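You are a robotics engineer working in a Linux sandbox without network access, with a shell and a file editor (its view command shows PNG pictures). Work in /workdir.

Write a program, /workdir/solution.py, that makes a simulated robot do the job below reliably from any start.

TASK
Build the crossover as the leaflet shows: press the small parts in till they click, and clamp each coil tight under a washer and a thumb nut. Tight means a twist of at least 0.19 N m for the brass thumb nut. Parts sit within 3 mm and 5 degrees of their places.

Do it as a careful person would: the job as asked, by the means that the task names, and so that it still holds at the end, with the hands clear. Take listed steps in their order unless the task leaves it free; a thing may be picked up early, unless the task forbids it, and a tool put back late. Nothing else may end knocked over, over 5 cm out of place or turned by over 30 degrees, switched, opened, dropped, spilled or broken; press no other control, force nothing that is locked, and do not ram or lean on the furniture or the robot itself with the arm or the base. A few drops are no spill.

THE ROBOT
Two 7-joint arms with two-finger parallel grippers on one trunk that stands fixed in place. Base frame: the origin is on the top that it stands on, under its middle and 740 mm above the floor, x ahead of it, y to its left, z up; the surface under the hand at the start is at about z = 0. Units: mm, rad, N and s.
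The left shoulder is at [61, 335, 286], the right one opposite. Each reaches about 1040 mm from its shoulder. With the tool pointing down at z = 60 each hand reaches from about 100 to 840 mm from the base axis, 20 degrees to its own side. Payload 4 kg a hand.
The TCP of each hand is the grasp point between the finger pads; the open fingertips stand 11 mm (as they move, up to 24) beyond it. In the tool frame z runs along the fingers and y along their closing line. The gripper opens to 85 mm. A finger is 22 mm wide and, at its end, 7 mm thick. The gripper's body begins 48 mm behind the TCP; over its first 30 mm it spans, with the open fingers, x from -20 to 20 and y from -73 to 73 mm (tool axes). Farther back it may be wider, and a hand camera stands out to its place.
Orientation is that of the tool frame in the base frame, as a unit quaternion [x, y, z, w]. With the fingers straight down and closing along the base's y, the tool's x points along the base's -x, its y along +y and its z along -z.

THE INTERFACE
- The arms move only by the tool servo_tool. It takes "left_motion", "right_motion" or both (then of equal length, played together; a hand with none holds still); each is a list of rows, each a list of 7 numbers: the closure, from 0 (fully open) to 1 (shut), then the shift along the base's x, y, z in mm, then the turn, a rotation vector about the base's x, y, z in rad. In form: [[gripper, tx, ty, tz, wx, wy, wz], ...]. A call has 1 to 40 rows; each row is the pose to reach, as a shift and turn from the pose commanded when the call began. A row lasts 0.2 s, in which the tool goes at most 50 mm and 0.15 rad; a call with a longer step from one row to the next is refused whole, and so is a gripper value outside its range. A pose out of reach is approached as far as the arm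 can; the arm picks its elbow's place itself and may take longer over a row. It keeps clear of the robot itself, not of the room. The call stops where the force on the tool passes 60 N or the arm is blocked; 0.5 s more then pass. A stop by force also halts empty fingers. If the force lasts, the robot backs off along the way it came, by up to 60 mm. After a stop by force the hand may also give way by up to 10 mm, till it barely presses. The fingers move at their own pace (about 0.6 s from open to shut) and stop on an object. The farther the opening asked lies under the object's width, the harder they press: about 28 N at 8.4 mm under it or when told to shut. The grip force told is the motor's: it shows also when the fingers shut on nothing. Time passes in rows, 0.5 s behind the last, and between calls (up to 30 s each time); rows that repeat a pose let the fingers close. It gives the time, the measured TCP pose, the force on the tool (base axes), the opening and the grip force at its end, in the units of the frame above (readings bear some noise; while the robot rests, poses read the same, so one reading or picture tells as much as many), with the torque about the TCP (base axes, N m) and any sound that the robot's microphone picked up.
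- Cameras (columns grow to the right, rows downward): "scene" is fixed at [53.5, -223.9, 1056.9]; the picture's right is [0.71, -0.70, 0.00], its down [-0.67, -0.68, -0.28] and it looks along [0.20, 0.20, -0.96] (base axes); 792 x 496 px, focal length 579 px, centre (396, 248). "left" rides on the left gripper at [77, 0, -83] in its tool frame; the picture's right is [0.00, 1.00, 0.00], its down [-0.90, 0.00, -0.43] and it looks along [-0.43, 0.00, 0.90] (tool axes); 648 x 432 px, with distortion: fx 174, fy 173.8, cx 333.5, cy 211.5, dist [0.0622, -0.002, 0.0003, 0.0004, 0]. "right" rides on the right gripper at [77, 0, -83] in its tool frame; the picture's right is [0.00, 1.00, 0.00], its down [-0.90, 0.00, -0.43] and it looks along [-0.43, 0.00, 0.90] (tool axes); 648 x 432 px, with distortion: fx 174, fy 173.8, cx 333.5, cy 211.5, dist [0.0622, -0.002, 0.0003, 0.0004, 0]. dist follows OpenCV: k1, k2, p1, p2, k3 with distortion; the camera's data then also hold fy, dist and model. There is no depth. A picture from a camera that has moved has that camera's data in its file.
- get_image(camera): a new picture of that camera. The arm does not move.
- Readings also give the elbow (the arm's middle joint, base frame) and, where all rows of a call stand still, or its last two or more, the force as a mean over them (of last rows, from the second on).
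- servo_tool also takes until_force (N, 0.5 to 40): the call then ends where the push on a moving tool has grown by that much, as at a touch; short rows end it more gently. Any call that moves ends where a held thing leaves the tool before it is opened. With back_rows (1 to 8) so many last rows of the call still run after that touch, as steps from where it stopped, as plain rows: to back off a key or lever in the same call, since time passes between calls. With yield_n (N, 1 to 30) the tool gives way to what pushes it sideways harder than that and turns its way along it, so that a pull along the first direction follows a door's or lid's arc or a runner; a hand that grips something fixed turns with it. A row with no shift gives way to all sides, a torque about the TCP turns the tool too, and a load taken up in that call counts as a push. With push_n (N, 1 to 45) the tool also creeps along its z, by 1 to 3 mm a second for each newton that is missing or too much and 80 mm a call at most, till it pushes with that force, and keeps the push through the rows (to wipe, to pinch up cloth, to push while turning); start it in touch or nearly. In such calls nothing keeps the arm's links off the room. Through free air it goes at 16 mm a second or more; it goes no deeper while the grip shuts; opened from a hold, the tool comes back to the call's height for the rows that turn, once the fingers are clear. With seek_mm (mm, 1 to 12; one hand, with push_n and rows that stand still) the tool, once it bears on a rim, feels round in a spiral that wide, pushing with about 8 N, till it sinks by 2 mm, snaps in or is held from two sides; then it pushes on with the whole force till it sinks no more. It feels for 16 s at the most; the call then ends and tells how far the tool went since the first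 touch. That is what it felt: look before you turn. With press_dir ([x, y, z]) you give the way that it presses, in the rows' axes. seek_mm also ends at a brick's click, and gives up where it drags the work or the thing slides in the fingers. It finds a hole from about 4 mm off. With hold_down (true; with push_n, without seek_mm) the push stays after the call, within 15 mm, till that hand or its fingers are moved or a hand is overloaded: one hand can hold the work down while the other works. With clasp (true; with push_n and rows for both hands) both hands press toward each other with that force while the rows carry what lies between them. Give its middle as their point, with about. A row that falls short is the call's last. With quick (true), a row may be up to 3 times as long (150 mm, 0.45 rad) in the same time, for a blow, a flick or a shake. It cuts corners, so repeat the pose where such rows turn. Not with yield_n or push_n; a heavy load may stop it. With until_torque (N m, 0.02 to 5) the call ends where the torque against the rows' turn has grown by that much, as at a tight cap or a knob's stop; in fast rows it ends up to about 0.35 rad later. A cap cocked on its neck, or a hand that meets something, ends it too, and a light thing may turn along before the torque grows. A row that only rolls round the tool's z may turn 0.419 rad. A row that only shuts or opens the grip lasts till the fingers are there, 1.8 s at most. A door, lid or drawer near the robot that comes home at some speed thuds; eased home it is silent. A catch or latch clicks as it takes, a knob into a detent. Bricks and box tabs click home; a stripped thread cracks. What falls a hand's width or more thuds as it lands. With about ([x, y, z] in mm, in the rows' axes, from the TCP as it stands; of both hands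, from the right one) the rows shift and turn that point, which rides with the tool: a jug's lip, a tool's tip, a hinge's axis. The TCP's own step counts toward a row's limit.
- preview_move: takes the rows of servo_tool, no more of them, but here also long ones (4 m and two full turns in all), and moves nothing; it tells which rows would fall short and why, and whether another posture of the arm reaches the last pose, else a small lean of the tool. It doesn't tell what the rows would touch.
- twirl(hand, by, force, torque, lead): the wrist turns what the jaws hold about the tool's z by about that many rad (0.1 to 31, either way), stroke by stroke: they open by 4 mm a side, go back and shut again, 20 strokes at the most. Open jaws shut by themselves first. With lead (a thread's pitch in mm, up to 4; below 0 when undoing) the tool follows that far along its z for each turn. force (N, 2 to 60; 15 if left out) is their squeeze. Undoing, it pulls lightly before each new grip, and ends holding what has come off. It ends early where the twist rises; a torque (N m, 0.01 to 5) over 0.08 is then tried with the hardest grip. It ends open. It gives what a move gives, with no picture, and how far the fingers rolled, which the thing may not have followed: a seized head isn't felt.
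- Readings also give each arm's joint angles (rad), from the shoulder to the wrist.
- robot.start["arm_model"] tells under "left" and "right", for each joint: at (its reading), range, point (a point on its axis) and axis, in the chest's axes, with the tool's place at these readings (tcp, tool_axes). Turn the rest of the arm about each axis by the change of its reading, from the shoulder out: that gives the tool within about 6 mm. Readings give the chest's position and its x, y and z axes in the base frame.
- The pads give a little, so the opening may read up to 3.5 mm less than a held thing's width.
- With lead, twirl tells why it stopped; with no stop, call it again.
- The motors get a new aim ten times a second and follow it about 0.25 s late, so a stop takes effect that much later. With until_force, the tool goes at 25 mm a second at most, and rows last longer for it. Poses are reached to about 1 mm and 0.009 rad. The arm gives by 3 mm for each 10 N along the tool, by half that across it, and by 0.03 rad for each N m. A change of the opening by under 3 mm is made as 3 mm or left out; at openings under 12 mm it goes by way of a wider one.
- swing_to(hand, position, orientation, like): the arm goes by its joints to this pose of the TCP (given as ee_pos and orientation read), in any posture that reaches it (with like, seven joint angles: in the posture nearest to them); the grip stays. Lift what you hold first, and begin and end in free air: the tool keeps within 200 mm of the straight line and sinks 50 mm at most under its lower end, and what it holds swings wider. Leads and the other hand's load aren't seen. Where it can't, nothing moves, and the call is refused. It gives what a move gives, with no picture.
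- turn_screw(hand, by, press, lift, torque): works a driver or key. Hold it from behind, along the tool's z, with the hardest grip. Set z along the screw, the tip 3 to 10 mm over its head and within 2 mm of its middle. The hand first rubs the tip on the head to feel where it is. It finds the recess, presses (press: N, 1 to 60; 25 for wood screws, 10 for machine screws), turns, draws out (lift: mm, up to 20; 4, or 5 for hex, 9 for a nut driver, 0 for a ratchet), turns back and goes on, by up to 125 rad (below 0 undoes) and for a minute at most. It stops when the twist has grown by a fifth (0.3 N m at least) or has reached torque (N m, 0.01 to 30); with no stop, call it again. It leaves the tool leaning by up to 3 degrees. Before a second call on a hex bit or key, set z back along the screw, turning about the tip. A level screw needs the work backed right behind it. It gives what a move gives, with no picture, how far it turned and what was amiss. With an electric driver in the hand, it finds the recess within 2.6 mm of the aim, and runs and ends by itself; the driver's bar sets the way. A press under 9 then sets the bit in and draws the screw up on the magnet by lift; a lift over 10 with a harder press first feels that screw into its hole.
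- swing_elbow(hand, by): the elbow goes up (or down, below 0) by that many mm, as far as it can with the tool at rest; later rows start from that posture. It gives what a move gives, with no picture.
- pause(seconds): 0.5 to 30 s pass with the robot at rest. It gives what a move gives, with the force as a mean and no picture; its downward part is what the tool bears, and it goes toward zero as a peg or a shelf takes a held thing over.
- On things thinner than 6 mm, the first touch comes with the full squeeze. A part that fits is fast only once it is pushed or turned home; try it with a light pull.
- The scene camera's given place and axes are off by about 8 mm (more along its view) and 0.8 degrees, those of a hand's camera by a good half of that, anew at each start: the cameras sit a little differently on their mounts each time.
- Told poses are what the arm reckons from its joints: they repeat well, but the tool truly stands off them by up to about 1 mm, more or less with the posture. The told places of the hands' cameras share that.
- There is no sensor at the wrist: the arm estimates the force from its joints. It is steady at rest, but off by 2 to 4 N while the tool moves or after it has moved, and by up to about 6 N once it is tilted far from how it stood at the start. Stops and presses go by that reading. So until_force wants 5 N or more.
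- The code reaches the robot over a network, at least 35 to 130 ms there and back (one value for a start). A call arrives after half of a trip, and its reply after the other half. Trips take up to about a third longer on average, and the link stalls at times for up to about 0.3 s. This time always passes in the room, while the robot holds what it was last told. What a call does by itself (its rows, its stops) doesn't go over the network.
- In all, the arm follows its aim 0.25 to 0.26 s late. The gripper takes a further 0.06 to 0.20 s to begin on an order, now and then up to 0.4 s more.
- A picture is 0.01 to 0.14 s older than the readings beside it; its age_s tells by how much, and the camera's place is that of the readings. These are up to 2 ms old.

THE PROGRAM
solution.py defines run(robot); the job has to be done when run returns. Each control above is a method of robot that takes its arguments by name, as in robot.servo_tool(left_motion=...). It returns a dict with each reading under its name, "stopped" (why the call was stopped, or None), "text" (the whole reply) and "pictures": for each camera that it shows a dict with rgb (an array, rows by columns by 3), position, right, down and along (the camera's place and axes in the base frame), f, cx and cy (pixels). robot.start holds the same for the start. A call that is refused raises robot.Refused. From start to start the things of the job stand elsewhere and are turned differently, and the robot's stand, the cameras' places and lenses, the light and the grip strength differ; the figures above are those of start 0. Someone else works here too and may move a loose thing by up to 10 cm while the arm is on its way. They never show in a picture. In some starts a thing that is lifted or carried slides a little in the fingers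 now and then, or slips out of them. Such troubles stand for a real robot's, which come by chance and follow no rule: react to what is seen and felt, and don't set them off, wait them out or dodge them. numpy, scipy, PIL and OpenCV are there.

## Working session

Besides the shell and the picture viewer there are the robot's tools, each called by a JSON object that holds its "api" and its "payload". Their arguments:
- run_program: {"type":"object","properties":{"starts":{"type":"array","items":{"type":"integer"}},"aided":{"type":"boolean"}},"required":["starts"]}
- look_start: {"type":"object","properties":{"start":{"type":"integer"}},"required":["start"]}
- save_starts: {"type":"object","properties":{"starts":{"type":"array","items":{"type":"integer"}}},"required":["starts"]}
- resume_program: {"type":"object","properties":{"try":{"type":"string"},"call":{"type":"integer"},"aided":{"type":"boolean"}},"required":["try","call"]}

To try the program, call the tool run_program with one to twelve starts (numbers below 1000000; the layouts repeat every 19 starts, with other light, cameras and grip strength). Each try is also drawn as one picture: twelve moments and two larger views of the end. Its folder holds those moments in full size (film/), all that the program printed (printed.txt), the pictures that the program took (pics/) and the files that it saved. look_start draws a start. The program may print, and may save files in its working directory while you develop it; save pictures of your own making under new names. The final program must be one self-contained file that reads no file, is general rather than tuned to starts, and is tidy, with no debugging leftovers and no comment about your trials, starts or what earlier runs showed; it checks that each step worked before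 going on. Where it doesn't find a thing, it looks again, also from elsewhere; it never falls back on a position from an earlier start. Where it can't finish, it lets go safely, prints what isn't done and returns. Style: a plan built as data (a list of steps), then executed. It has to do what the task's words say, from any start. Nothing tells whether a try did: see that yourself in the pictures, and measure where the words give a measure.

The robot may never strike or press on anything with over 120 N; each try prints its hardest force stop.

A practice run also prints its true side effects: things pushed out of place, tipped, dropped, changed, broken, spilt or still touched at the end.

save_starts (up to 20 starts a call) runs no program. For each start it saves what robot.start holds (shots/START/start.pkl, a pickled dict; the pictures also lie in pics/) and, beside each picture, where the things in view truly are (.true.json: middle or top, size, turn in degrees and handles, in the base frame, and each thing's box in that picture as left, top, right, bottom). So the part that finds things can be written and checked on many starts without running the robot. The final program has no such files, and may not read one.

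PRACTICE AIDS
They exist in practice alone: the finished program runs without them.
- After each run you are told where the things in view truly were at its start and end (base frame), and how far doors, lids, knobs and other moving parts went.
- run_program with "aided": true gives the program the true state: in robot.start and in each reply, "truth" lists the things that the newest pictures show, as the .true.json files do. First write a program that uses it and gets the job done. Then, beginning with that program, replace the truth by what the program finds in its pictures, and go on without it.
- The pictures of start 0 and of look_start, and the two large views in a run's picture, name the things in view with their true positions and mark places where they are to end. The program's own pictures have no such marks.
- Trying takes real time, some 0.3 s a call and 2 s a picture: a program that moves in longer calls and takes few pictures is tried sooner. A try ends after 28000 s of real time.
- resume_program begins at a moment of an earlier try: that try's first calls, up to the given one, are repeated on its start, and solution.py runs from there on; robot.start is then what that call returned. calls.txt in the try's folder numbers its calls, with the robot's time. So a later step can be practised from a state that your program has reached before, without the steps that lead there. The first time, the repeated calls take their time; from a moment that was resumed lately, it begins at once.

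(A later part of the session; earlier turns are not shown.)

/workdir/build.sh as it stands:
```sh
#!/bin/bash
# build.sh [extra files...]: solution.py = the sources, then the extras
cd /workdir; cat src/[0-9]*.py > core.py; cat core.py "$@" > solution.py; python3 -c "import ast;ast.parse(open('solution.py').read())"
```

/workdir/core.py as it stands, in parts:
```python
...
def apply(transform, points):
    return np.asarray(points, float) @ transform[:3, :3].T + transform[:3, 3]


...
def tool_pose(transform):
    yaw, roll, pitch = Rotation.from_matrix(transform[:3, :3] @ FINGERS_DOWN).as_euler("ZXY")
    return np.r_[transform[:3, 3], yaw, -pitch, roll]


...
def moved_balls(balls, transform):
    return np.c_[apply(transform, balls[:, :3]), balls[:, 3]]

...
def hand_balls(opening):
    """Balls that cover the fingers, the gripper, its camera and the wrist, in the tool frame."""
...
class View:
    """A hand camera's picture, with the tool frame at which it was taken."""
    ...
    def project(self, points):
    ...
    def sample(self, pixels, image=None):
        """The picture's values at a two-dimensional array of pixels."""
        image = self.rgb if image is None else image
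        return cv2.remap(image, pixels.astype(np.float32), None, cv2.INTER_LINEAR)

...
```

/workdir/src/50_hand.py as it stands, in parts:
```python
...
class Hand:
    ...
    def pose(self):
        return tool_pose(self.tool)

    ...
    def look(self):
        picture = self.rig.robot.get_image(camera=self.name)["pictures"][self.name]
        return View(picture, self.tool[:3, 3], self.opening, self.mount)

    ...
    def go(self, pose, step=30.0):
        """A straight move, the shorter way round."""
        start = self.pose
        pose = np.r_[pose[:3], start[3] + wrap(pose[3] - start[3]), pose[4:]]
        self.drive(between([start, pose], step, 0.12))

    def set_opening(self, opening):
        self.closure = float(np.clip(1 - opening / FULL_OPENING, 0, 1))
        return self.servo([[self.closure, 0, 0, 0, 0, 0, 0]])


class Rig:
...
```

```bash
cd /workdir && cat src/30_arm.py src/40_vision.py
```

```text
# ---------------------------------------------------------------- the robot's model

FULL_OPENING = 85.0
FINGER_HALF = 11.0
CAMERA_MOUNT = frame((77, 0, -83), spin((0, -1, 0), 0.445) @ spin(UP, np.pi / 2))
ROBOT_SOLIDS = [column_solid(0, 0, 70, 110), column_solid(0, 0, 30, 1200),
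                column_solid(60, 330, 50, 340), column_solid(60, -330, 50, 340)]


def fingertip(opening):
    """How far the fingertips stand beyond the TCP; they swing on a 57 mm link."""
    return np.sqrt(57.1 ** 2 - (opening / 2 - 4.9) ** 2) - 32.8


def with_radius(points, radius):
    return np.c_[points, np.full(len(points), radius)]


def hand_balls(opening):
    """Balls that cover the fingers, the gripper, its camera and the wrist, in the tool frame."""
    tip, half = fingertip(opening), opening / 2
    finger = np.vstack([
        with_radius(grid(np.linspace(-11, 11, 6), (half, half + 7), (tip, tip - 6)), 0),
        with_radius(grid((-7, 0, 7), [half + 5], (tip - 14, tip - 22)), 5),
        with_radius(grid((-7, 7), [half + 11], [tip - 32]), 9),
        with_radius(grid((-7, 7), [half + 17], [tip - 45]), 12),
        with_radius(grid((-7, 7), [35 + 0.55 * half], (-56, -72)), 16)])
    return np.vstack([
        finger, finger * (1, -1, 1, 1),
        with_radius(grid([0], (-25, 0, 25), [-66]), 24),
        with_radius(grid([0], [0], (-105, -130)), 44),
        with_radius(grid([0], [0], (-165, -200, -240, -280, -310)), 50),
        with_radius(grid([77], (-12, 12), [-92]), 28),
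        with_radius(grid([55], (-25, 25), [-165]), 30)])


class Chain:
    """One arm's joints. Like the robot, it follows a path with the least joint motion."""

    def __init__(self, start, hand):
        model = start["arm_model"][hand]
        chest = frame(start["chest position"], np.array(start["chest axes"]).T)
        self.zero = np.array(model["at"])
        self.low, self.high = np.array(model["range"]).T
        self.points = apply(chest, model["point"])
        axes = np.array(model["axis"]) @ chest[:3, :3].T
        self.axes = axes / np.linalg.norm(axes, axis=1, keepdims=True)
        self.tool = chest @ frame(model["tcp"], np.array(model["tool_axes"]).T)

    def forward(self, angles):
        """The tool frame, the joints' places and the joints' axes."""
        rotation, shift, places, axes = np.eye(3), np.zeros(3), [], []
        for point, axis, angle in zip(self.points, self.axes, angles - self.zero):
            places.append(rotation @ point + shift)
            axes.append(rotation @ axis)
            rotation = rotation @ spin(axis, angle)
            shift = places[-1] - rotation @ point
        return frame(shift, rotation) @ self.tool, np.array(places), np.array(axes)

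    def reach(self, angles, target, lift=0.0):
        """Angles for a nearby target, with the elbow led upward by lift; None beyond a limit."""
        for _ in range(8):
            tool, places, axes = self.forward(angles)
            miss = np.r_[(target[:3, 3] - tool[:3, 3]) / 300, turn_between(tool[:3, :3], target[:3, :3])]
            if np.abs(miss).max() < 0.004 and not lift:
                inside = (angles > self.low + 0.04) & (angles < self.high - 0.04)
                return angles if inside.all() else None
            jacobian = np.vstack([np.cross(axes, tool[:3, 3] - places).T / 300, axes.T])
            solver = jacobian.T @ np.linalg.inv(jacobian @ jacobian.T + 1e-5 * np.eye(6))
            change = solver @ miss
            if lift:
                rise = np.r_[np.cross(axes[:3], places[3] - places[:3])[:, 2], np.zeros(4)] / 300
                change, lift = change + lift * (rise - solver @ jacobian @ rise), 0.0
            if np.abs(change).max() > 0.5:
                return None
            angles = angles + change
        return None

    def elbow_height(self, angles):
        return self.forward(angles)[1][3, 2]

    def link_balls(self, angles):
        """Balls along the upper arm's outer half and the forearm."""
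        places = self.forward(angles)[1]
        upper = np.linspace(places[2], places[3], 4)
        return with_radius(np.vstack([upper, np.linspace(places[3], places[5], 6)[1:]]), 62)

# ---------------------------------------------------------------- pictures


class View:
    """A hand camera's picture, with the tool frame at which it was taken."""

    def __init__(self, picture, tcp, opening, mount):
        self.rgb = picture["rgb"].astype(np.float32)
        told = Rotation.from_matrix(np.array([picture[k] for k in ("right", "down", "along")]).T)
        self.tool = frame(tcp, told.as_matrix() @ CAMERA_MOUNT[:3, :3].T)
        self.opening, self.mount = opening, mount
        self.focal = np.array([picture["f"], picture.get("fy", picture["f"])])
        self.centre = np.array([picture["cx"], picture["cy"]]) - 0.5
        self.dist = np.array(picture.get("dist", np.zeros(5)), float)

    @property
    def eye(self):
        return (self.tool @ self.mount)[:3, 3]

    def project(self, points):
        local = apply(inverse(self.tool @ self.mount), points)
        depth = np.maximum(local[..., 2], 1e-3)
        x, y = local[..., 0] / depth, local[..., 1] / depth
        k1, k2, p1, p2, k3 = self.dist
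        r2 = np.minimum(x * x + y * y, 10)
        gain = 1 + r2 * (k1 + r2 * (k2 + r2 * k3))
        bent = [x * gain + 2 * p1 * x * y + p2 * (r2 + 2 * x * x),
                y * gain + 2 * p2 * x * y + p1 * (r2 + 2 * y * y)]
        return np.clip(np.stack(bent, axis=-1) * self.focal + self.centre, -5000, 5000)

    def sample(self, pixels, image=None):
        """The picture's values at a two-dimensional array of pixels."""
        image = self.rgb if image is None else image
        return cv2.remap(image, pixels.astype(np.float32), None, cv2.INTER_LINEAR)

    def open_mask(self):
        """1 where the hand itself doesn't block the view."""
        mask = np.ones(self.rgb.shape[:2], np.uint8)
        mask[:3] = mask[-3:] = mask[:, :3] = mask[:, -3:] = 0
        tip, half = fingertip(self.opening), self.opening / 2
        pieces = [grid((-22, 22), (-75, 75), (-48, -80))]
        for side in (-1, 1):
            pad = grid((-12, 12), (half - 0.7, half + 8), (tip + 1, tip - 38))
            knuckle = grid((-14, 14), (half + 2, half + 29), (tip - 35, tip - 52))
            links = np.vstack([knuckle, grid((-21, 21), (5, 75), [-60])])
            pieces += [piece * (1, side, 1) for piece in (pad, np.vstack([pad[::2] + (0, 3, 0), knuckle]), links)]
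        for piece in pieces:
            hull = cv2.convexHull(self.project(apply(self.tool, piece)).round().astype(np.int32))
            cv2.fillConvexPoly(mask, hull, 0)
        return mask


def plan_points(origin, x_range, y_range, z, step):
    """A level grid of points in a frame, rows along y."""
    x, y = np.meshgrid(np.arange(*x_range, step), np.arange(*y_range, step))
    return apply(origin, np.dstack([x, y, np.full(x.shape, z)]))


def peak(values):
    """The index of the highest value of each row, between samples too."""
    rows = np.arange(len(values))
    index = np.clip(values.argmax(axis=1), 1, values.shape[1] - 2)
    before, top, after = (values[rows, index + k] for k in (-1, 0, 1))
    return index + np.clip(0.5 * (after - before) / np.maximum(2 * top - before - after, 1e-6), -1, 1)


def find_board(views):
    """The rough frame of the green board, its front toward the robot; None if it isn't seen."""
    step = 4
    points = plan_points(np.eye(4), (-100, 900), (-600, 600), BOARD_TOP, step)
    green = np.zeros(points.shape[:2], np.float32)
    for view in views:
        red, middle, blue = np.moveaxis(view.rgb, 2, 0)
        score = np.clip(((middle - np.maximum(red, blue)) / (middle + 20) - 0.04) / 0.1, 0, 1)
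        green = np.maximum(green, view.sample(view.project(points), score))
    patch = plan_points(np.eye(4), (-180, 181), (-180, 181), 0, step)
    best = (0.45, None)
    for yaw in np.radians(np.arange(0, 180, 1.5)):
        outside = (np.abs(patch @ spin(UP, yaw))[..., :2] - BOARD_HALF).max(axis=2)
        inner, rim = outside < 0, (outside >= 0) & (outside < 24)
        score = cv2.filter2D(green, -1, (inner / inner.sum() - rim / rim.sum()).astype(np.float32))
        if score.max() > best[0]:
            middle = points.reshape(-1, 3)[score.argmax()]
            away = middle @ level(yaw + np.pi / 2) > 0
            best = (score.max(), level_frame(*middle[:2], 0, yaw if away else yaw + np.pi))
    return best[1]


def board_lines():
    """Points on the board's white rings and pale rim, with their normals and weights."""
    unit = ring(1, 0, 60)
    points = [unit * radius + (x, y, BOARD_TOP) for x, y, radius in PRINTED_RINGS]
    normals = [unit, unit]
    along = np.linspace(-0.97, 0.97, 30)[:, None]
    for normal in ring(1, 0, 4):
        points.append((normal + along * np.cross(UP, normal)) * (*BOARD_HALF, 0) + BOARD_TOP * UP)
        normals.append(np.tile(normal, (len(along), 1)))
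    return np.vstack(points), np.vstack(normals), np.repeat([1.0, 0.5], 120)


def bright_lines(view):
    grey = view.rgb.min(axis=2)
    return cv2.morphologyEx(grey, cv2.MORPH_TOPHAT, np.ones((7, 7), np.uint8)) * view.open_mask()


def match_lines(view, board):
    """The board's frame in this view alone, by trying shifts and turns round the given one."""
    points = board_lines()[0]
    response = cv2.GaussianBlur(np.minimum(bright_lines(view), 60), (0, 0), 1.2)
    for span, step in ((20, 2.5), (3, 1)):
        shifts = grid(*[np.arange(-span, span + 0.1, step)] * 3)
        tries = []
        for yaw in np.arange(-span, span + 0.1, 2 * step) / 300:
            turned = board @ level_frame(0, 0, 0, yaw)
            score = view.sample(view.project(apply(turned, points) + shifts[:, None]), response).mean(axis=1)
            tries.append((score.max(), frame(shifts[score.argmax()]) @ turned))
        board = max(tries, key=lambda t: t[0])[1]
    return board


def measure_lines(view, board, reach):
    """Where the board's lines lie in the picture: their indices, pixels and pixel normals."""
    points, normals, _ = board_lines()
    pixels = view.project(apply(board, points))
    along = view.project(apply(board, points + 0.2 * np.cross(UP, normals))) - pixels
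    along /= np.linalg.norm(along, axis=1, keepdims=True) + 1e-9
    across = along[:, ::-1] * (1, -1)
    offsets = np.arange(-reach - 3, reach + 3.1, 0.25)
    line = pixels[:, None] + across[:, None] * offsets[:, None]
    grey = view.rgb.min(axis=2)
    profile = sum(view.sample(line + k * along[:, None], grey) for k in (-1, 0, 1)) / 3
    profile = cv2.GaussianBlur(profile, (13, 1), 2.0)
    before, middle, after = profile[:, :-24], profile[:, 12:-12], profile[:, 24:]
    index = peak(middle - (before + after) / 2)
    height = (middle - np.maximum(before, after))[np.arange(len(index)), index.round().astype(int)]
    found = pixels + across * (index * 0.25 - reach)[:, None]
    good = (height > 14) & (np.abs(index * 0.25 - reach) < reach - 0.2)
    good &= view.sample(line, view.open_mask()).all(axis=1)
    return np.flatnonzero(good), found[good], across[good]


def calibrate(views, board):
    """Fits a camera's mount and the board's frame to its views; None if they don't agree."""
    points, _, weights = board_lines()
    seen = [match_lines(view, board) for view in views]
    spread = np.array([6, 6, 8, 0.01, 0.01, 0.01, 50, 50, 0.7, 0.2])

    def unpack(x):
        for view in views:
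            view.mount = CAMERA_MOUNT @ nudge(x[:6])
        return board @ level_frame(*x[6:])

    def misses(x):
        fitted = unpack(x)
        return np.concatenate([
            ((view.project(apply(fitted, points[index])) - pixels) * across).sum(axis=1) * weights[index]
            for view, (index, pixels, across) in zip(views, lines)])

    x = np.zeros(10)
    for reach in (3, 2.5, 2):
        lines = [measure_lines(view, guess, reach) for view, guess in zip(views, seen)]
        if sum(len(index) for index, _, _ in lines) < 40 * len(views):
            return None
        for loss in ("soft_l1", "cauchy"):
            x = least_squares(lambda x: np.r_[misses(x), x / spread], x, loss=loss, f_scale=0.5, x_scale=spread).x
        seen = [unpack(x)] * len(views)
    return (views[0].mount, seen[0]) if np.median(np.abs(misses(x))) < 0.45 else None
```

```bash
cd /workdir && cat src/50_hand.py x1.py mont.py
```

```text
# ---------------------------------------------------------------- driving a hand


class Trouble(Exception):
    """Something didn't work this time; the step may be tried again."""


Route = namedtuple("Route", "poses angles")


class Hand:
    """One arm with its gripper and camera. The rig holds the newest readings."""

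    def __init__(self, rig, name):
        self.rig, self.name = rig, name
        self.side = 1 if name == "left" else -1
        self.chain = Chain(rig.readings, name)
        self.mount, self.board = CAMERA_MOUNT, None
        self.closure = float(np.clip(1 - self.opening / FULL_OPENING, 0, 1))

    def reading(self, what):
        return self.rig.readings[f"{self.name}_{what}"]

    @property
    def tool(self):
        return frame(self.reading("ee_pos"), Rotation.from_quat(self.reading("orientation")).as_matrix())

    @property
    def pose(self):
        return tool_pose(self.tool)

    @property
    def angles(self):
        return np.array(self.reading("joint angles"))

    @property
    def opening(self):
        return self.reading("grip_width")

    def balls(self):
        return np.vstack([self.chain.link_balls(self.angles), moved_balls(hand_balls(self.opening), self.tool)])

    def look(self):
        picture = self.rig.robot.get_image(camera=self.name)["pictures"][self.name]
        return View(picture, self.tool[:3, 3], self.opening, self.mount)

    def rows(self, poses):
        start = self.tool
        return [[self.closure, *map(float, np.r_[pose[:3] - start[:3, 3],
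                                                 turn_between(start[:3, :3], tool_frame(pose)[:3, :3])])]
                for pose in poses]

    def servo(self, rows, **options):
        return self.rig.call("servo_tool", **{f"{self.name}_motion": rows}, **options)

    def drive(self, poses):
        for first in range(0, len(poses), 24):
            reply = self.servo(self.rows(poses[first:first + 24]))
            if reply["stopped"]:
                raise Trouble(f"the {self.name} hand was {reply['stopped']}")
        if np.linalg.norm(self.pose[:3] - poses[-1][:3]) > 4:
            raise Trouble(f"the {self.name} hand fell short")

    def go(self, pose, step=30.0):
        """A straight move, the shorter way round."""
        start = self.pose
        pose = np.r_[pose[:3], start[3] + wrap(pose[3] - start[3]), pose[4:]]
        self.drive(between([start, pose], step, 0.12))

    def set_opening(self, opening):
        self.closure = float(np.clip(1 - opening / FULL_OPENING, 0, 1))
        return self.servo([[self.closure, 0, 0, 0, 0, 0, 0]])


class Rig:
    def __init__(self, robot):
        self.robot, self.readings = robot, robot.start
        self.hands = [Hand(self, name) for name in ("left", "right")]

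    def call(self, control, **arguments):
        try:
            self.readings = getattr(self.robot, control)(**arguments)
        except self.robot.Refused as refusal:
            raise Trouble(f"{control} was refused: {refusal}") from None
        return self.readings


import pickle
def run(robot):
    rig=Rig(robot); log={}
    L,R=rig.hands
    for h in rig.hands: h.go(at_height(h.pose,335))
    views=[]
    for h in rig.hands:
        h.go(np.array([330,230*h.side,335,0,0,0])); views.append(h.look())
    board=find_board(views); print(board); log['high']=[vars(v) for v in views]
    by=heading(board[:3,1])
    for h in rig.hands:
        o=R if h is L else L
        o.go(np.array([280,420*o.side,335,0,0,0]))
        vs=[]
        for X,Y,z,yaw,tilt in ((0,35,105,0,0),(0,10,95,0,.35),(-15,0,100,.8,-.3),(20,0,100,1.57,0),(0,-25,100,2.6,-.1),(0,0,130,1.2,0)):
            p=np.r_[apply(board,(X*h.side,Y,z)),by+yaw*h.side,tilt,0]
            h.go(p); vs.append(h.look()); print(h.name,np.round(h.angles,2),h.reading('elbow'))
        r=calibrate(vs,board); log[h.name]=[vars(v) for v in vs]
        h.mount,h.board=r; print(np.round(h.mount,3),np.round(h.board,3))
        h.go(np.array([330,230*h.side,335,0,0,0]))
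    log['cal']={h.name:(h.mount,h.board) for h in rig.hands}
    if abs(by)<.1:
        V=[]
        L.go(np.array([380,150,150,0,0,0]))
        R.go(np.array([400,-130,260,0,0,0])); R.go(np.array([400,-100,250,-1.57,-.6,0]))
        for yaw,w in ((0,85),(0,30),(1.57,30),(1.57,85),(1.57,0),(3.14,60)):
            L.go(np.array([380,130,150,yaw*.5,0,0])); L.go(np.array([380,130,150,yaw,0,0])); L.set_opening(w); V.append((vars(R.look()),L.tool,L.opening))
        log['hand']=V; V=[]
        L.go(np.array([380,130,200,1.57,0,0])); L.set_opening(85); L.go(np.array([330,330,335,0,0,0]))
        R.go(np.array([330,-100,200,0,0,0]))
        for p in ([260,0,130,0,-.5,0],[200,-100,130,-.5,-.4,0],[170,0,230,0,-.3,0]):
            R.go(np.array(p)); V.append(vars(R.look()))
        R.go(np.array([330,-330,335,0,0,0]))
        for p in ([250,100,200,0.5,0,0],[170,130,130,.8,-.4,0],[260,100,130,0,-.5,0]):
            L.go(np.array(p)); V.append(vars(L.look()))
        log['post']=V
    for vs in [log['high'],log['left'],log['right'],log.get('post',[]),[v[0] for v in log.get('hand',[])]]:
        for v in vs: v['rgb']=v['rgb'].astype(np.uint8)
    pickle.dump(log,open('log.pkl','wb'))
import cv2,numpy as np,sys,glob
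# usage: mont.py out cols crop(x0,y0,x1,y1|-) scale files...
out,cols,crop,sc=sys.argv[1],int(sys.argv[2]),sys.argv[3],float(sys.argv[4])
ims=[]
for f in sys.argv[5:]:
    im=cv2.imread(f)
    if 'scene' not in f and 'film' not in f: im=cv2.rotate(im,cv2.ROTATE_180)
    if crop!='-':
        x0,y0,x1,y1=map(int,crop.split(','));im=im[y0:y1,x0:x1]
    im=cv2.resize(im,None,fx=sc,fy=sc,interpolation=cv2.INTER_CUBIC if sc>=1 else cv2.INTER_AREA)
    cv2.putText(im,f.split('/')[-1][:-4],(3,14),0,0.45,(0,255,255),1)
    ims.append(im)
H=max(i.shape[0] for i in ims);W=max(i.shape[1] for i in ims)
ims=[cv2.copyMakeBorder(i,0,H-i.shape[0],0,W-i.shape[1],0) for i in ims]
while len(ims)%cols: ims.append(np.zeros_like(ims[0]))
cv2.imwrite(out,np.vstack([np.hstack(ims[i:i+cols]) for i in range(0,len(ims),cols)]))
```

{"api": "run_program", "payload": {"starts": [0]}}

```text
start 0: the program ran to its end; ended at 123 s after 78 calls; force stops 0; side effects: none; picture: runs/006_start0/film.png
truly, at the start (base frame, mm): large copper coil middle [207.0, 44.0, 13.0], turned 41.0 degrees; nylon clamp washer middle [429.0, 192.0, 4.0], turned -27.0 degrees; small copper coil middle [531.0, 335.0, 10.0], turned 8.0 degrees; nylon clamp washer middle [197.0, 178.0, 4.0], turned -165.0 degrees; brass thumb nut middle [485.0, 184.0, 8.0], turned 79.0 degrees; brass thumb nut middle [311.0, 302.0, 8.0], turned 37.0 degrees; red capacitor middle [482.0, -258.0, 25.0], turned -42.0 degrees; yellow capacitor middle [265.0, -360.0, 10.0], turned -149.0 degrees; blue capacitor middle [543.0, -306.0, 8.0], turned -144.0 degrees; cartridge fuse middle [226.0, -199.0, 6.0], turned -132.0 degrees; ceramic resistor middle [410.0, -376.0, 7.0], turned -151.0 degrees; ceramic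 resistor middle [131.0, -104.0, 7.0], turned -11.0 degrees; terminal plug middle [241.0, -134.0, 8.0], turned -97.0 degrees; terminal plug middle [416.0, -154.0, 8.0], turned 99.0 degrees; leaflet middle [640.0, 27.0, 133.0], turned -89.0 degrees; crossover board middle [390.0, 20.0, 27.0], turned -90.0 degrees
truly, at the end (base frame, mm): large copper coil middle [207.0, 44.0, 13.0], turned 41.0 degrees; nylon clamp washer middle [429.0, 192.0, 4.0], turned -27.0 degrees; small copper coil middle [531.0, 335.0, 10.0], turned 8.0 degrees; nylon clamp washer middle [197.0, 178.0, 4.0], turned -165.0 degrees; brass thumb nut middle [485.0, 184.0, 8.0], turned 79.0 degrees; brass thumb nut middle [311.0, 302.0, 8.0], turned 37.0 degrees; red capacitor middle [482.0, -258.0, 25.0], turned -42.0 degrees; yellow capacitor middle [265.0, -360.0, 10.0], turned -149.0 degrees; blue capacitor middle [543.0, -306.0, 8.0], turned -144.0 degrees; cartridge fuse middle [226.0, -199.0, 6.0], turned -132.0 degrees; ceramic resistor middle [410.0, -376.0, 7.0], turned -151.0 degrees; ceramic resistor middle [131.0, -104.0, 7.0], turned -11.0 degrees; terminal plug middle [241.0, -134.0, 8.0], turned -97.0 degrees; terminal plug middle [416.0, -154.0, 8.0], turned 99.0 degrees; crossover board middle [390.0, 20.0, 27.0], turned -90.0 degrees; spine board middle [390.0, -436.0, 50.0], turned 0.0 degrees
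[[-2.22044605e-16  1.00000000e+00  0.00000000e+00  3.88000000e+02]
 [-1.00000000e+00 -2.22044605e-16  0.00000000e+00  2.40000000e+01]
 [ 0.00000000e+00  0.00000000e+00  1.00000000e+00  0.00000000e+00]
 [ 0.00000000e+00  0.00000000e+00  0.00000000e+00  1.00000000e+00]]
left [ 0.41  0.67 -0.44  1.68  0.36  0.87  2.13] [301.1, 231.0, 617.0]
left [0.94 0.53 0.03 2.03 0.64 0.45 1.67] [190.0, 163.2, 648.8]
left [ 0.31  0.64 -0.33  1.79 -0.13  0.8   1.86] [301.1, 258.9, 623.1]
left [ 0.84  0.61  0.09  1.75 -0.07  0.78  0.86] [225.1, 155.9, 632.1]
left [ 1.09  0.52  0.39  1.97 -0.3   0.6   0.03] [162.9, 144.9, 649.1]
left [ 0.77  0.53  0.02  1.77 -0.01  0.84  1.2 ] [215.9, 186.0, 648.9]
[[ 0.0000e+00 -9.0300e-01 -4.3000e-01  7.6805e+01]
 [ 1.0000e+00 -1.0000e-03  4.0000e-03 -5.1080e+00]
 [-4.0000e-03 -4.3000e-01  9.0300e-01 -9.4786e+01]
 [ 0.0000e+00  0.0000e+00  0.0000e+00  1.0000e+00]] [[ 2.00000e-03  1.00000e+00  0.00000e+00  3.90897e+02]
 [-1.00000e+00  2.00000e-03  0.00000e+00  1.96580e+01]
 [ 0.00000e+00  0.00000e+00  1.00000e+00 -8.00000e-03]
 [ 0.00000e+00  0.00000e+00  0.00000e+00  1.00000e+00]]
right [ 0.25  0.91 -0.97  1.55  0.81  1.12  1.74] [382.1, -256.9, 546.9]
right [ 0.48  0.73 -0.76  1.89  1.15  0.87  1.2 ] [308.9, -206.9, 602.1]
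right [ 0.05  0.9  -0.96  1.68  0.52  0.9   1.22] [385.2, -320.0, 553.0]
right [ 0.51  0.75 -0.56  1.6   0.46  0.93  0.34] [310.1, -197.1, 596.9]
right [ 0.73  0.58 -0.23  1.83  0.27  0.66 -0.59] [237.1, -181.0, 637.0]
right [ 0.4   0.71 -0.69  1.63  0.52  1.    0.69] [313.1, -232.2, 608.2]
[[-3.0000e-03 -9.0100e-01 -4.3400e-01  7.8103e+01]
 [ 1.0000e+00 -3.0000e-03 -2.0000e-03 -1.2090e+00]
 [ 1.0000e-03 -4.3400e-01  9.0100e-01 -8.4234e+01]
 [ 0.0000e+00  0.0000e+00  0.0000e+00  1.0000e+00]] [[-2.00000e-03  1.00000e+00  0.00000e+00  3.89884e+02]
 [-1.00000e+00 -2.00000e-03  0.00000e+00  2.05870e+01]
 [ 0.00000e+00  0.00000e+00  1.00000e+00 -5.00000e-02]
 [ 0.00000e+00  0.00000e+00  0.00000e+00  1.00000e+00]]
```

```bash
cd /workdir && ls runs/006_start0 runs/006_start0/pics | head -80; cat > t6.py <<'E'
import pickle,cv2,numpy as np
from core import *
log=pickle.load(open('runs/006_start0/log.pkl','rb'))
def mk(d):
    v=View.__new__(View); v.__dict__.update(d); v.rgb=v.rgb.astype(np.float32); return v
ims=[]
for d,tool,w in log['hand']:
    v=mk(d); im=cv2.resize(v.rgb[...,::-1].astype(np.uint8),None,fx=3,fy=3,interpolation=cv2.INTER_CUBIC)
    raw=im.copy()
    b=moved_balls(hand_balls(w),tool)
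    px=v.project(b[:,:3]); r=b[:,3]/np.linalg.norm(b[:,:3]-v.eye,axis=1)*174
    for p,q in zip(px,r): cv2.circle(im,tuple(((p+.5)*3).astype(int)),int(q*3),(0,0,255),1)
    c=(v.project(apply(tool,[0,0,-100]))*3).astype(int)
    print(c)
    sl=(slice(max(c[1]-330,0),max(c[1]-330,0)+660),slice(c[0]-230,c[0]+230))
    ims.append(np.vstack([cv2.rotate(raw[sl],1),cv2.rotate(im[sl],1)]))
cv2.imwrite('v/hand1.png',np.hstack(ims[:3])); cv2.imwrite('v/hand2.png',np.hstack(ims[3:]))
E
python3 t6.py
```

```text
runs/006_start0:
calls.txt
film
film.png
log.pkl
pics
printed.txt
solution.py

runs/006_start0/pics:
000_left.json
000_left.png
000_right.json
000_right.png
000_scene.json
000_scene.png
004_left.json
004_left.png
007_right.json
007_right.png
011_left.json
011_left.png
013_left.json
013_left.png
015_left.json
015_left.png
018_left.json
018_left.png
020_left.json
020_left.png
023_left.json
023_left.png
029_right.json
029_right.png
031_right.json
031_right.png
033_right.json
033_right.png
036_right.json
036_right.png
038_right.json
038_right.png
041_right.json
041_right.png
051_right.json
051_right.png
056_right.json
056_right.png
060_right.json
060_right.png
066_right.json
066_right.png
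071_right.json
071_right.png
076_right.json
076_right.png
084_right.json
084_right.png
086_right.json
086_right.png
088_right.json
088_right.png
092_left.json
092_left.png
094_left.json
094_left.png
097_left.json
097_left.png
[ 923 -143]
[ 927 -138]
[ 923 -140]
[ 923 -136]
[ 926 -139]
[ 922 -135]
```

```bash
cd /workdir && P=runs/006_start0/pics; python3 mont.py v/m.png 3 - 0.9 $P/051_right.png $P/060_right.png $P/076_right.png $P/084_right.png $P/086_right.png $P/088_right.png $P/092_left.png $P/094_left.png $P/097_left.png
```

```text
(no output)
```

View /workdir/v/m.png

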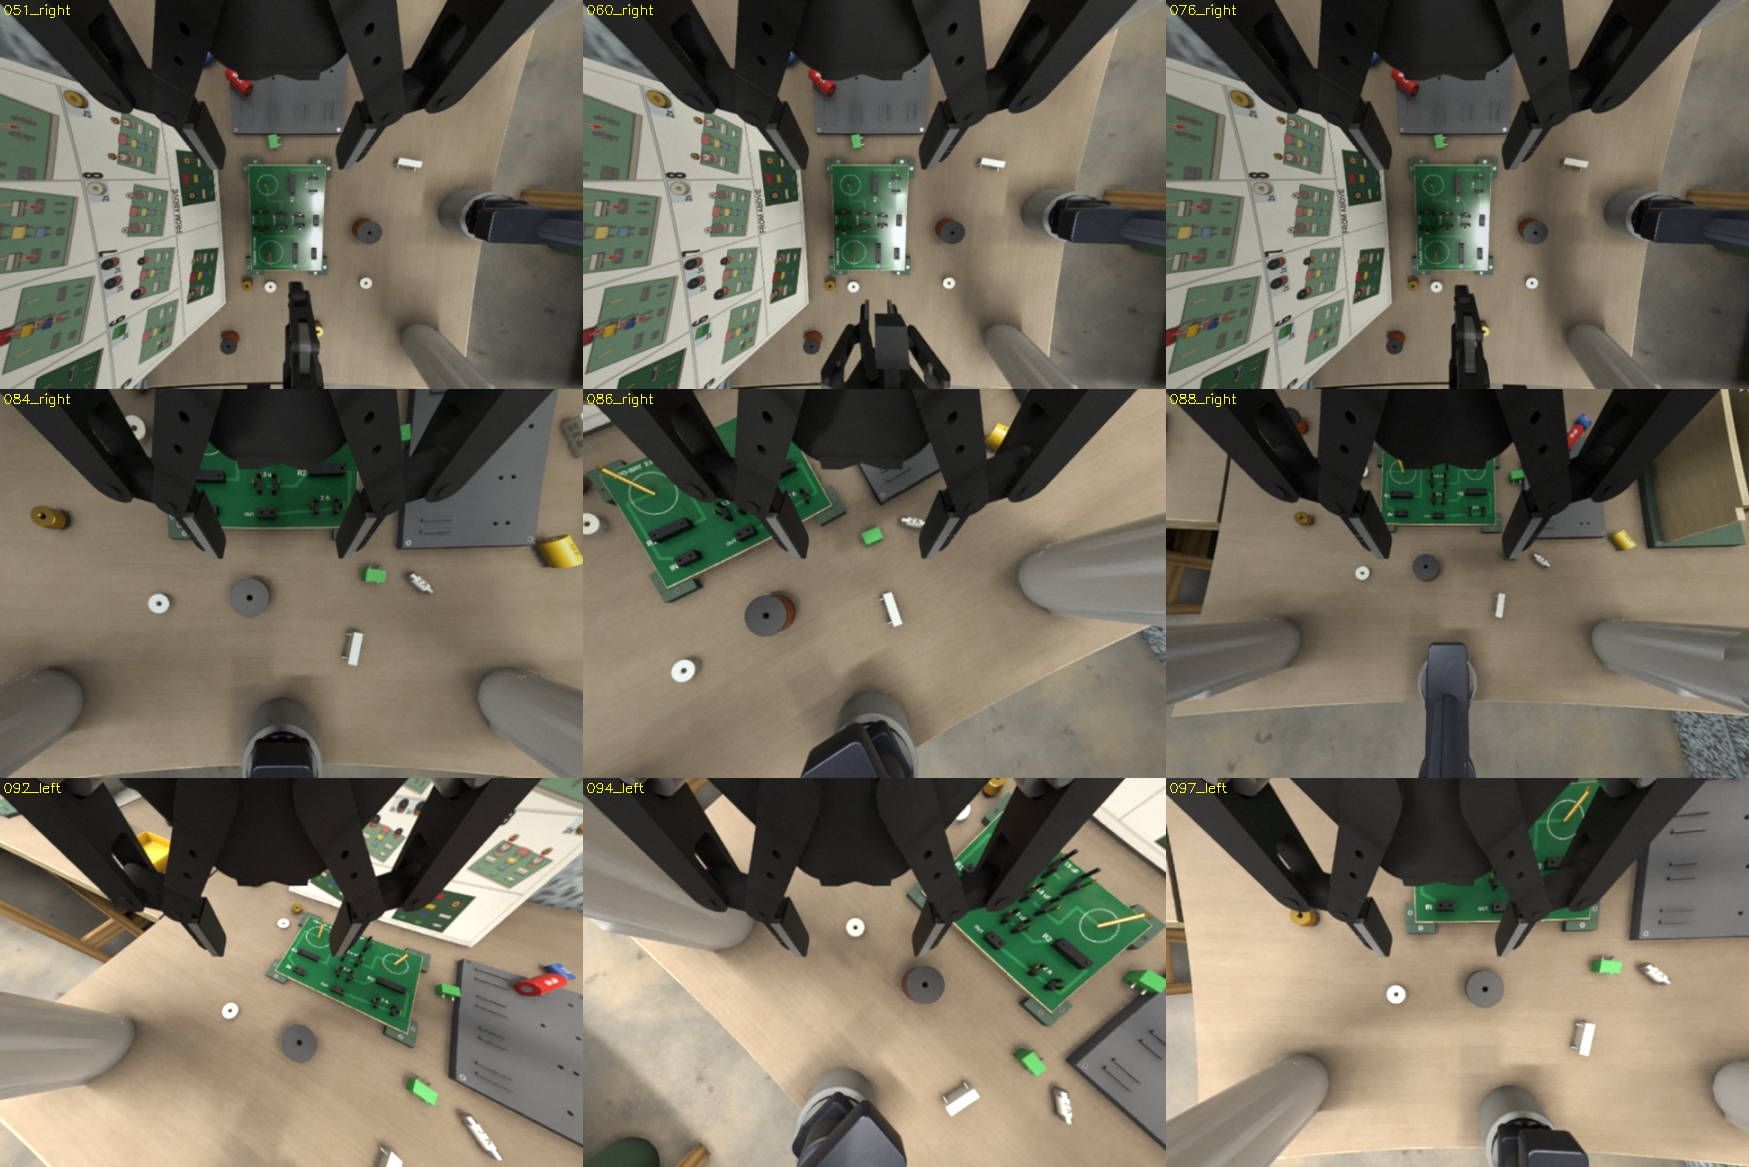

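```bash
cd /workdir && cat > x2.py <<'E'

import pickle
def run(robot):
    rig=Rig(robot); log={}
    L,R=rig.hands
    for h in rig.hands: h.go(np.array([330,230*h.side,335,0,0,0]))
    V=[]
    L.go(np.array([380,150,130,0,0,0]))
    R.go(np.array([380,-130,280,-.7,-.3,0])); R.go(np.array([380,-20,180,-1.57,-1.25,0])); print(R.angles)
    for yaw,w in ((0,85),(1.57,85),(1.57,30),(1.57,0),(3.14,60),(4.71,60)):
        L.go(np.array([380,150,130,(yaw+L.pose[3]%6.28*(yaw>0))*.5 if yaw>1.6 else yaw*.5,0,0])); L.go(np.array([380,150,130,yaw,0,0])); L.set_opening(w); V.append((vars(R.look()),L.tool,L.opening))
    log['hand']=V; V=[]
    for yaw in (3,1.5): L.go(np.array([380,200,230,yaw,0,0]))
    L.set_opening(85); L.go(np.array([330,330,335,0,0,0]))
    R.go(np.array([330,-50,230,-.7,-1,0]))
    for p in ([200,0,130,0,-1.2,0],[170,60,130,0.3,-1.2,0],[140,-120,150,-.7,-1.1,0],[140,-120,300,-.7,-1.1,0]):
        try:
            R.go(np.array(p)); V.append(vars(R.look()))
        except Trouble as t: print(p,t,rig.readings['text'][-500:])
    log['post']=V
    for vs in [log.get('post',[]),[v[0] for v in log.get('hand',[])]]:
        for v in vs: v['rgb']=v['rgb'].astype(np.uint8)
    pickle.dump(log,open('log.pkl','wb'))
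E
./build.sh x2.py
```

```text
(no output)
```

{"api": "run_program", "payload": {"starts": [0]}}

```text
start 0: the program ran to its end; ended at 65 s after 42 calls; force stops 0; side effects: none; picture: runs/007_start0/film.png
truly, at the start (base frame, mm): large copper coil middle [207.0, 44.0, 13.0], turned 41.0 degrees; nylon clamp washer middle [429.0, 192.0, 4.0], turned -27.0 degrees; small copper coil middle [531.0, 335.0, 10.0], turned 8.0 degrees; nylon clamp washer middle [197.0, 178.0, 4.0], turned -165.0 degrees; brass thumb nut middle [485.0, 184.0, 8.0], turned 79.0 degrees; brass thumb nut middle [311.0, 302.0, 8.0], turned 37.0 degrees; red capacitor middle [482.0, -258.0, 25.0], turned -42.0 degrees; yellow capacitor middle [265.0, -360.0, 10.0], turned -149.0 degrees; blue capacitor middle [543.0, -306.0, 8.0], turned -144.0 degrees; cartridge fuse middle [226.0, -199.0, 6.0], turned -132.0 degrees; ceramic resistor middle [410.0, -376.0, 7.0], turned -151.0 degrees; ceramic resistor middle [131.0, -104.0, 7.0], turned -11.0 degrees; terminal plug middle [241.0, -134.0, 8.0], turned -97.0 degrees; terminal plug middle [416.0, -154.0, 8.0], turned 99.0 degrees; leaflet middle [640.0, 27.0, 133.0], turned -89.0 degrees; crossover board middle [390.0, 20.0, 27.0], turned -90.0 degrees
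truly, at the end (base frame, mm): large copper coil middle [207.0, 44.0, 13.0], turned 41.0 degrees; nylon clamp washer middle [429.0, 192.0, 4.0], turned -27.0 degrees; small copper coil middle [531.0, 335.0, 10.0], turned 8.0 degrees; nylon clamp washer middle [197.0, 178.0, 4.0], turned -165.0 degrees; brass thumb nut middle [485.0, 184.0, 8.0], turned 79.0 degrees; brass thumb nut middle [311.0, 302.0, 8.0], turned 37.0 degrees; red capacitor middle [482.0, -258.0, 25.0], turned -42.0 degrees; yellow capacitor middle [265.0, -360.0, 10.0], turned -149.0 degrees; blue capacitor middle [543.0, -306.0, 8.0], turned -144.0 degrees; cartridge fuse middle [226.0, -199.0, 6.0], turned -132.0 degrees; ceramic resistor middle [410.0, -376.0, 7.0], turned -151.0 degrees; ceramic resistor middle [131.0, -104.0, 7.0], turned -11.0 degrees; terminal plug middle [241.0, -134.0, 8.0], turned -97.0 degrees; terminal plug middle [416.0, -154.0, 8.0], turned 99.0 degrees; crossover board middle [390.0, 20.0, 27.0], turned -90.0 degrees
[-0.73   1.367 -1.297  2.255 -0.218  0.073  1.826]
```

```bash
cd /workdir && cat > t6.py <<'E'
import pickle,cv2,numpy as np
from core import *
log=pickle.load(open('runs/007_start0/log.pkl','rb'))
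cal=pickle.load(open('runs/006_start0/log.pkl','rb'))['cal']
def mk(d):
    v=View.__new__(View); v.__dict__.update(d); v.rgb=v.rgb.astype(np.float32); v.mount=cal['right'][0]; return v
ims=[]
# orthographic slices through the tool axis, facing the camera
for d,tool,w in log['hand']:
    v=mk(d); s=2.2
    X,Z=np.meshgrid(np.arange(-130,130,1/s),np.arange(380,-40,-1/s))
    P=np.dstack([tool[0,3]+X,np.full(X.shape,tool[1,3]),tool[2,3]+Z])
    im=v.sample(v.project(P))[...,::-1]; im=(255*(np.clip(im,0,255)/255)**.6).astype(np.uint8).copy()
    b=moved_balls(hand_balls(w),tool)
    e=v.eye
    for q in b:
        t=(tool[1,3]-e[1])/(q[1]-e[1]); p=e+(q[:3]-e)*t-tool[:3,3]
        cv2.circle(im,(int((p[0]+130)*s),int((380-p[2])*s)),int(q[3]*t*s),(0,0,255),1)
    for z in range(0,380,50): cv2.putText(im,str(z),(0,int((380-z)*s)),0,.4,(0,255,255))
    for x in range(-100,101,50): cv2.putText(im,'|%d'%x,(int((x+130)*s),12),0,.4,(0,255,255))
    ims.append(im); print(np.round(v.eye-tool[:3,3]),np.round(tool_pose(tool),2))
cv2.imwrite('v/hand1.png',np.hstack(ims[:3])); cv2.imwrite('v/hand2.png',np.hstack(ims[3:]))
E
python3 t6.py; P=runs/007_start0/pics; python3 mont.py v/m.png 2 - 1.3 $(ls $P/*right.png | tail -4)
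```

```text
[  -1. -224.  151.] [379.9 149.3 130.2  -0.   -0.    0. ]
[  -1. -225.  151.] [3.802e+02 1.497e+02 1.300e+02 1.570e+00 1.000e-02 0.000e+00]
[  -1. -225.  151.] [379.8  149.6  130.1    1.57   0.    -0.  ]
[  -2. -225.  151.] [380.6  149.6  129.9    1.57  -0.     0.  ]
[  -1. -226.  152.] [379.6  150.7  129.5    3.14   0.    -0.  ]
[  -1. -226.  150.] [380.2  150.8  130.7   -1.58  -0.     0.  ]
```

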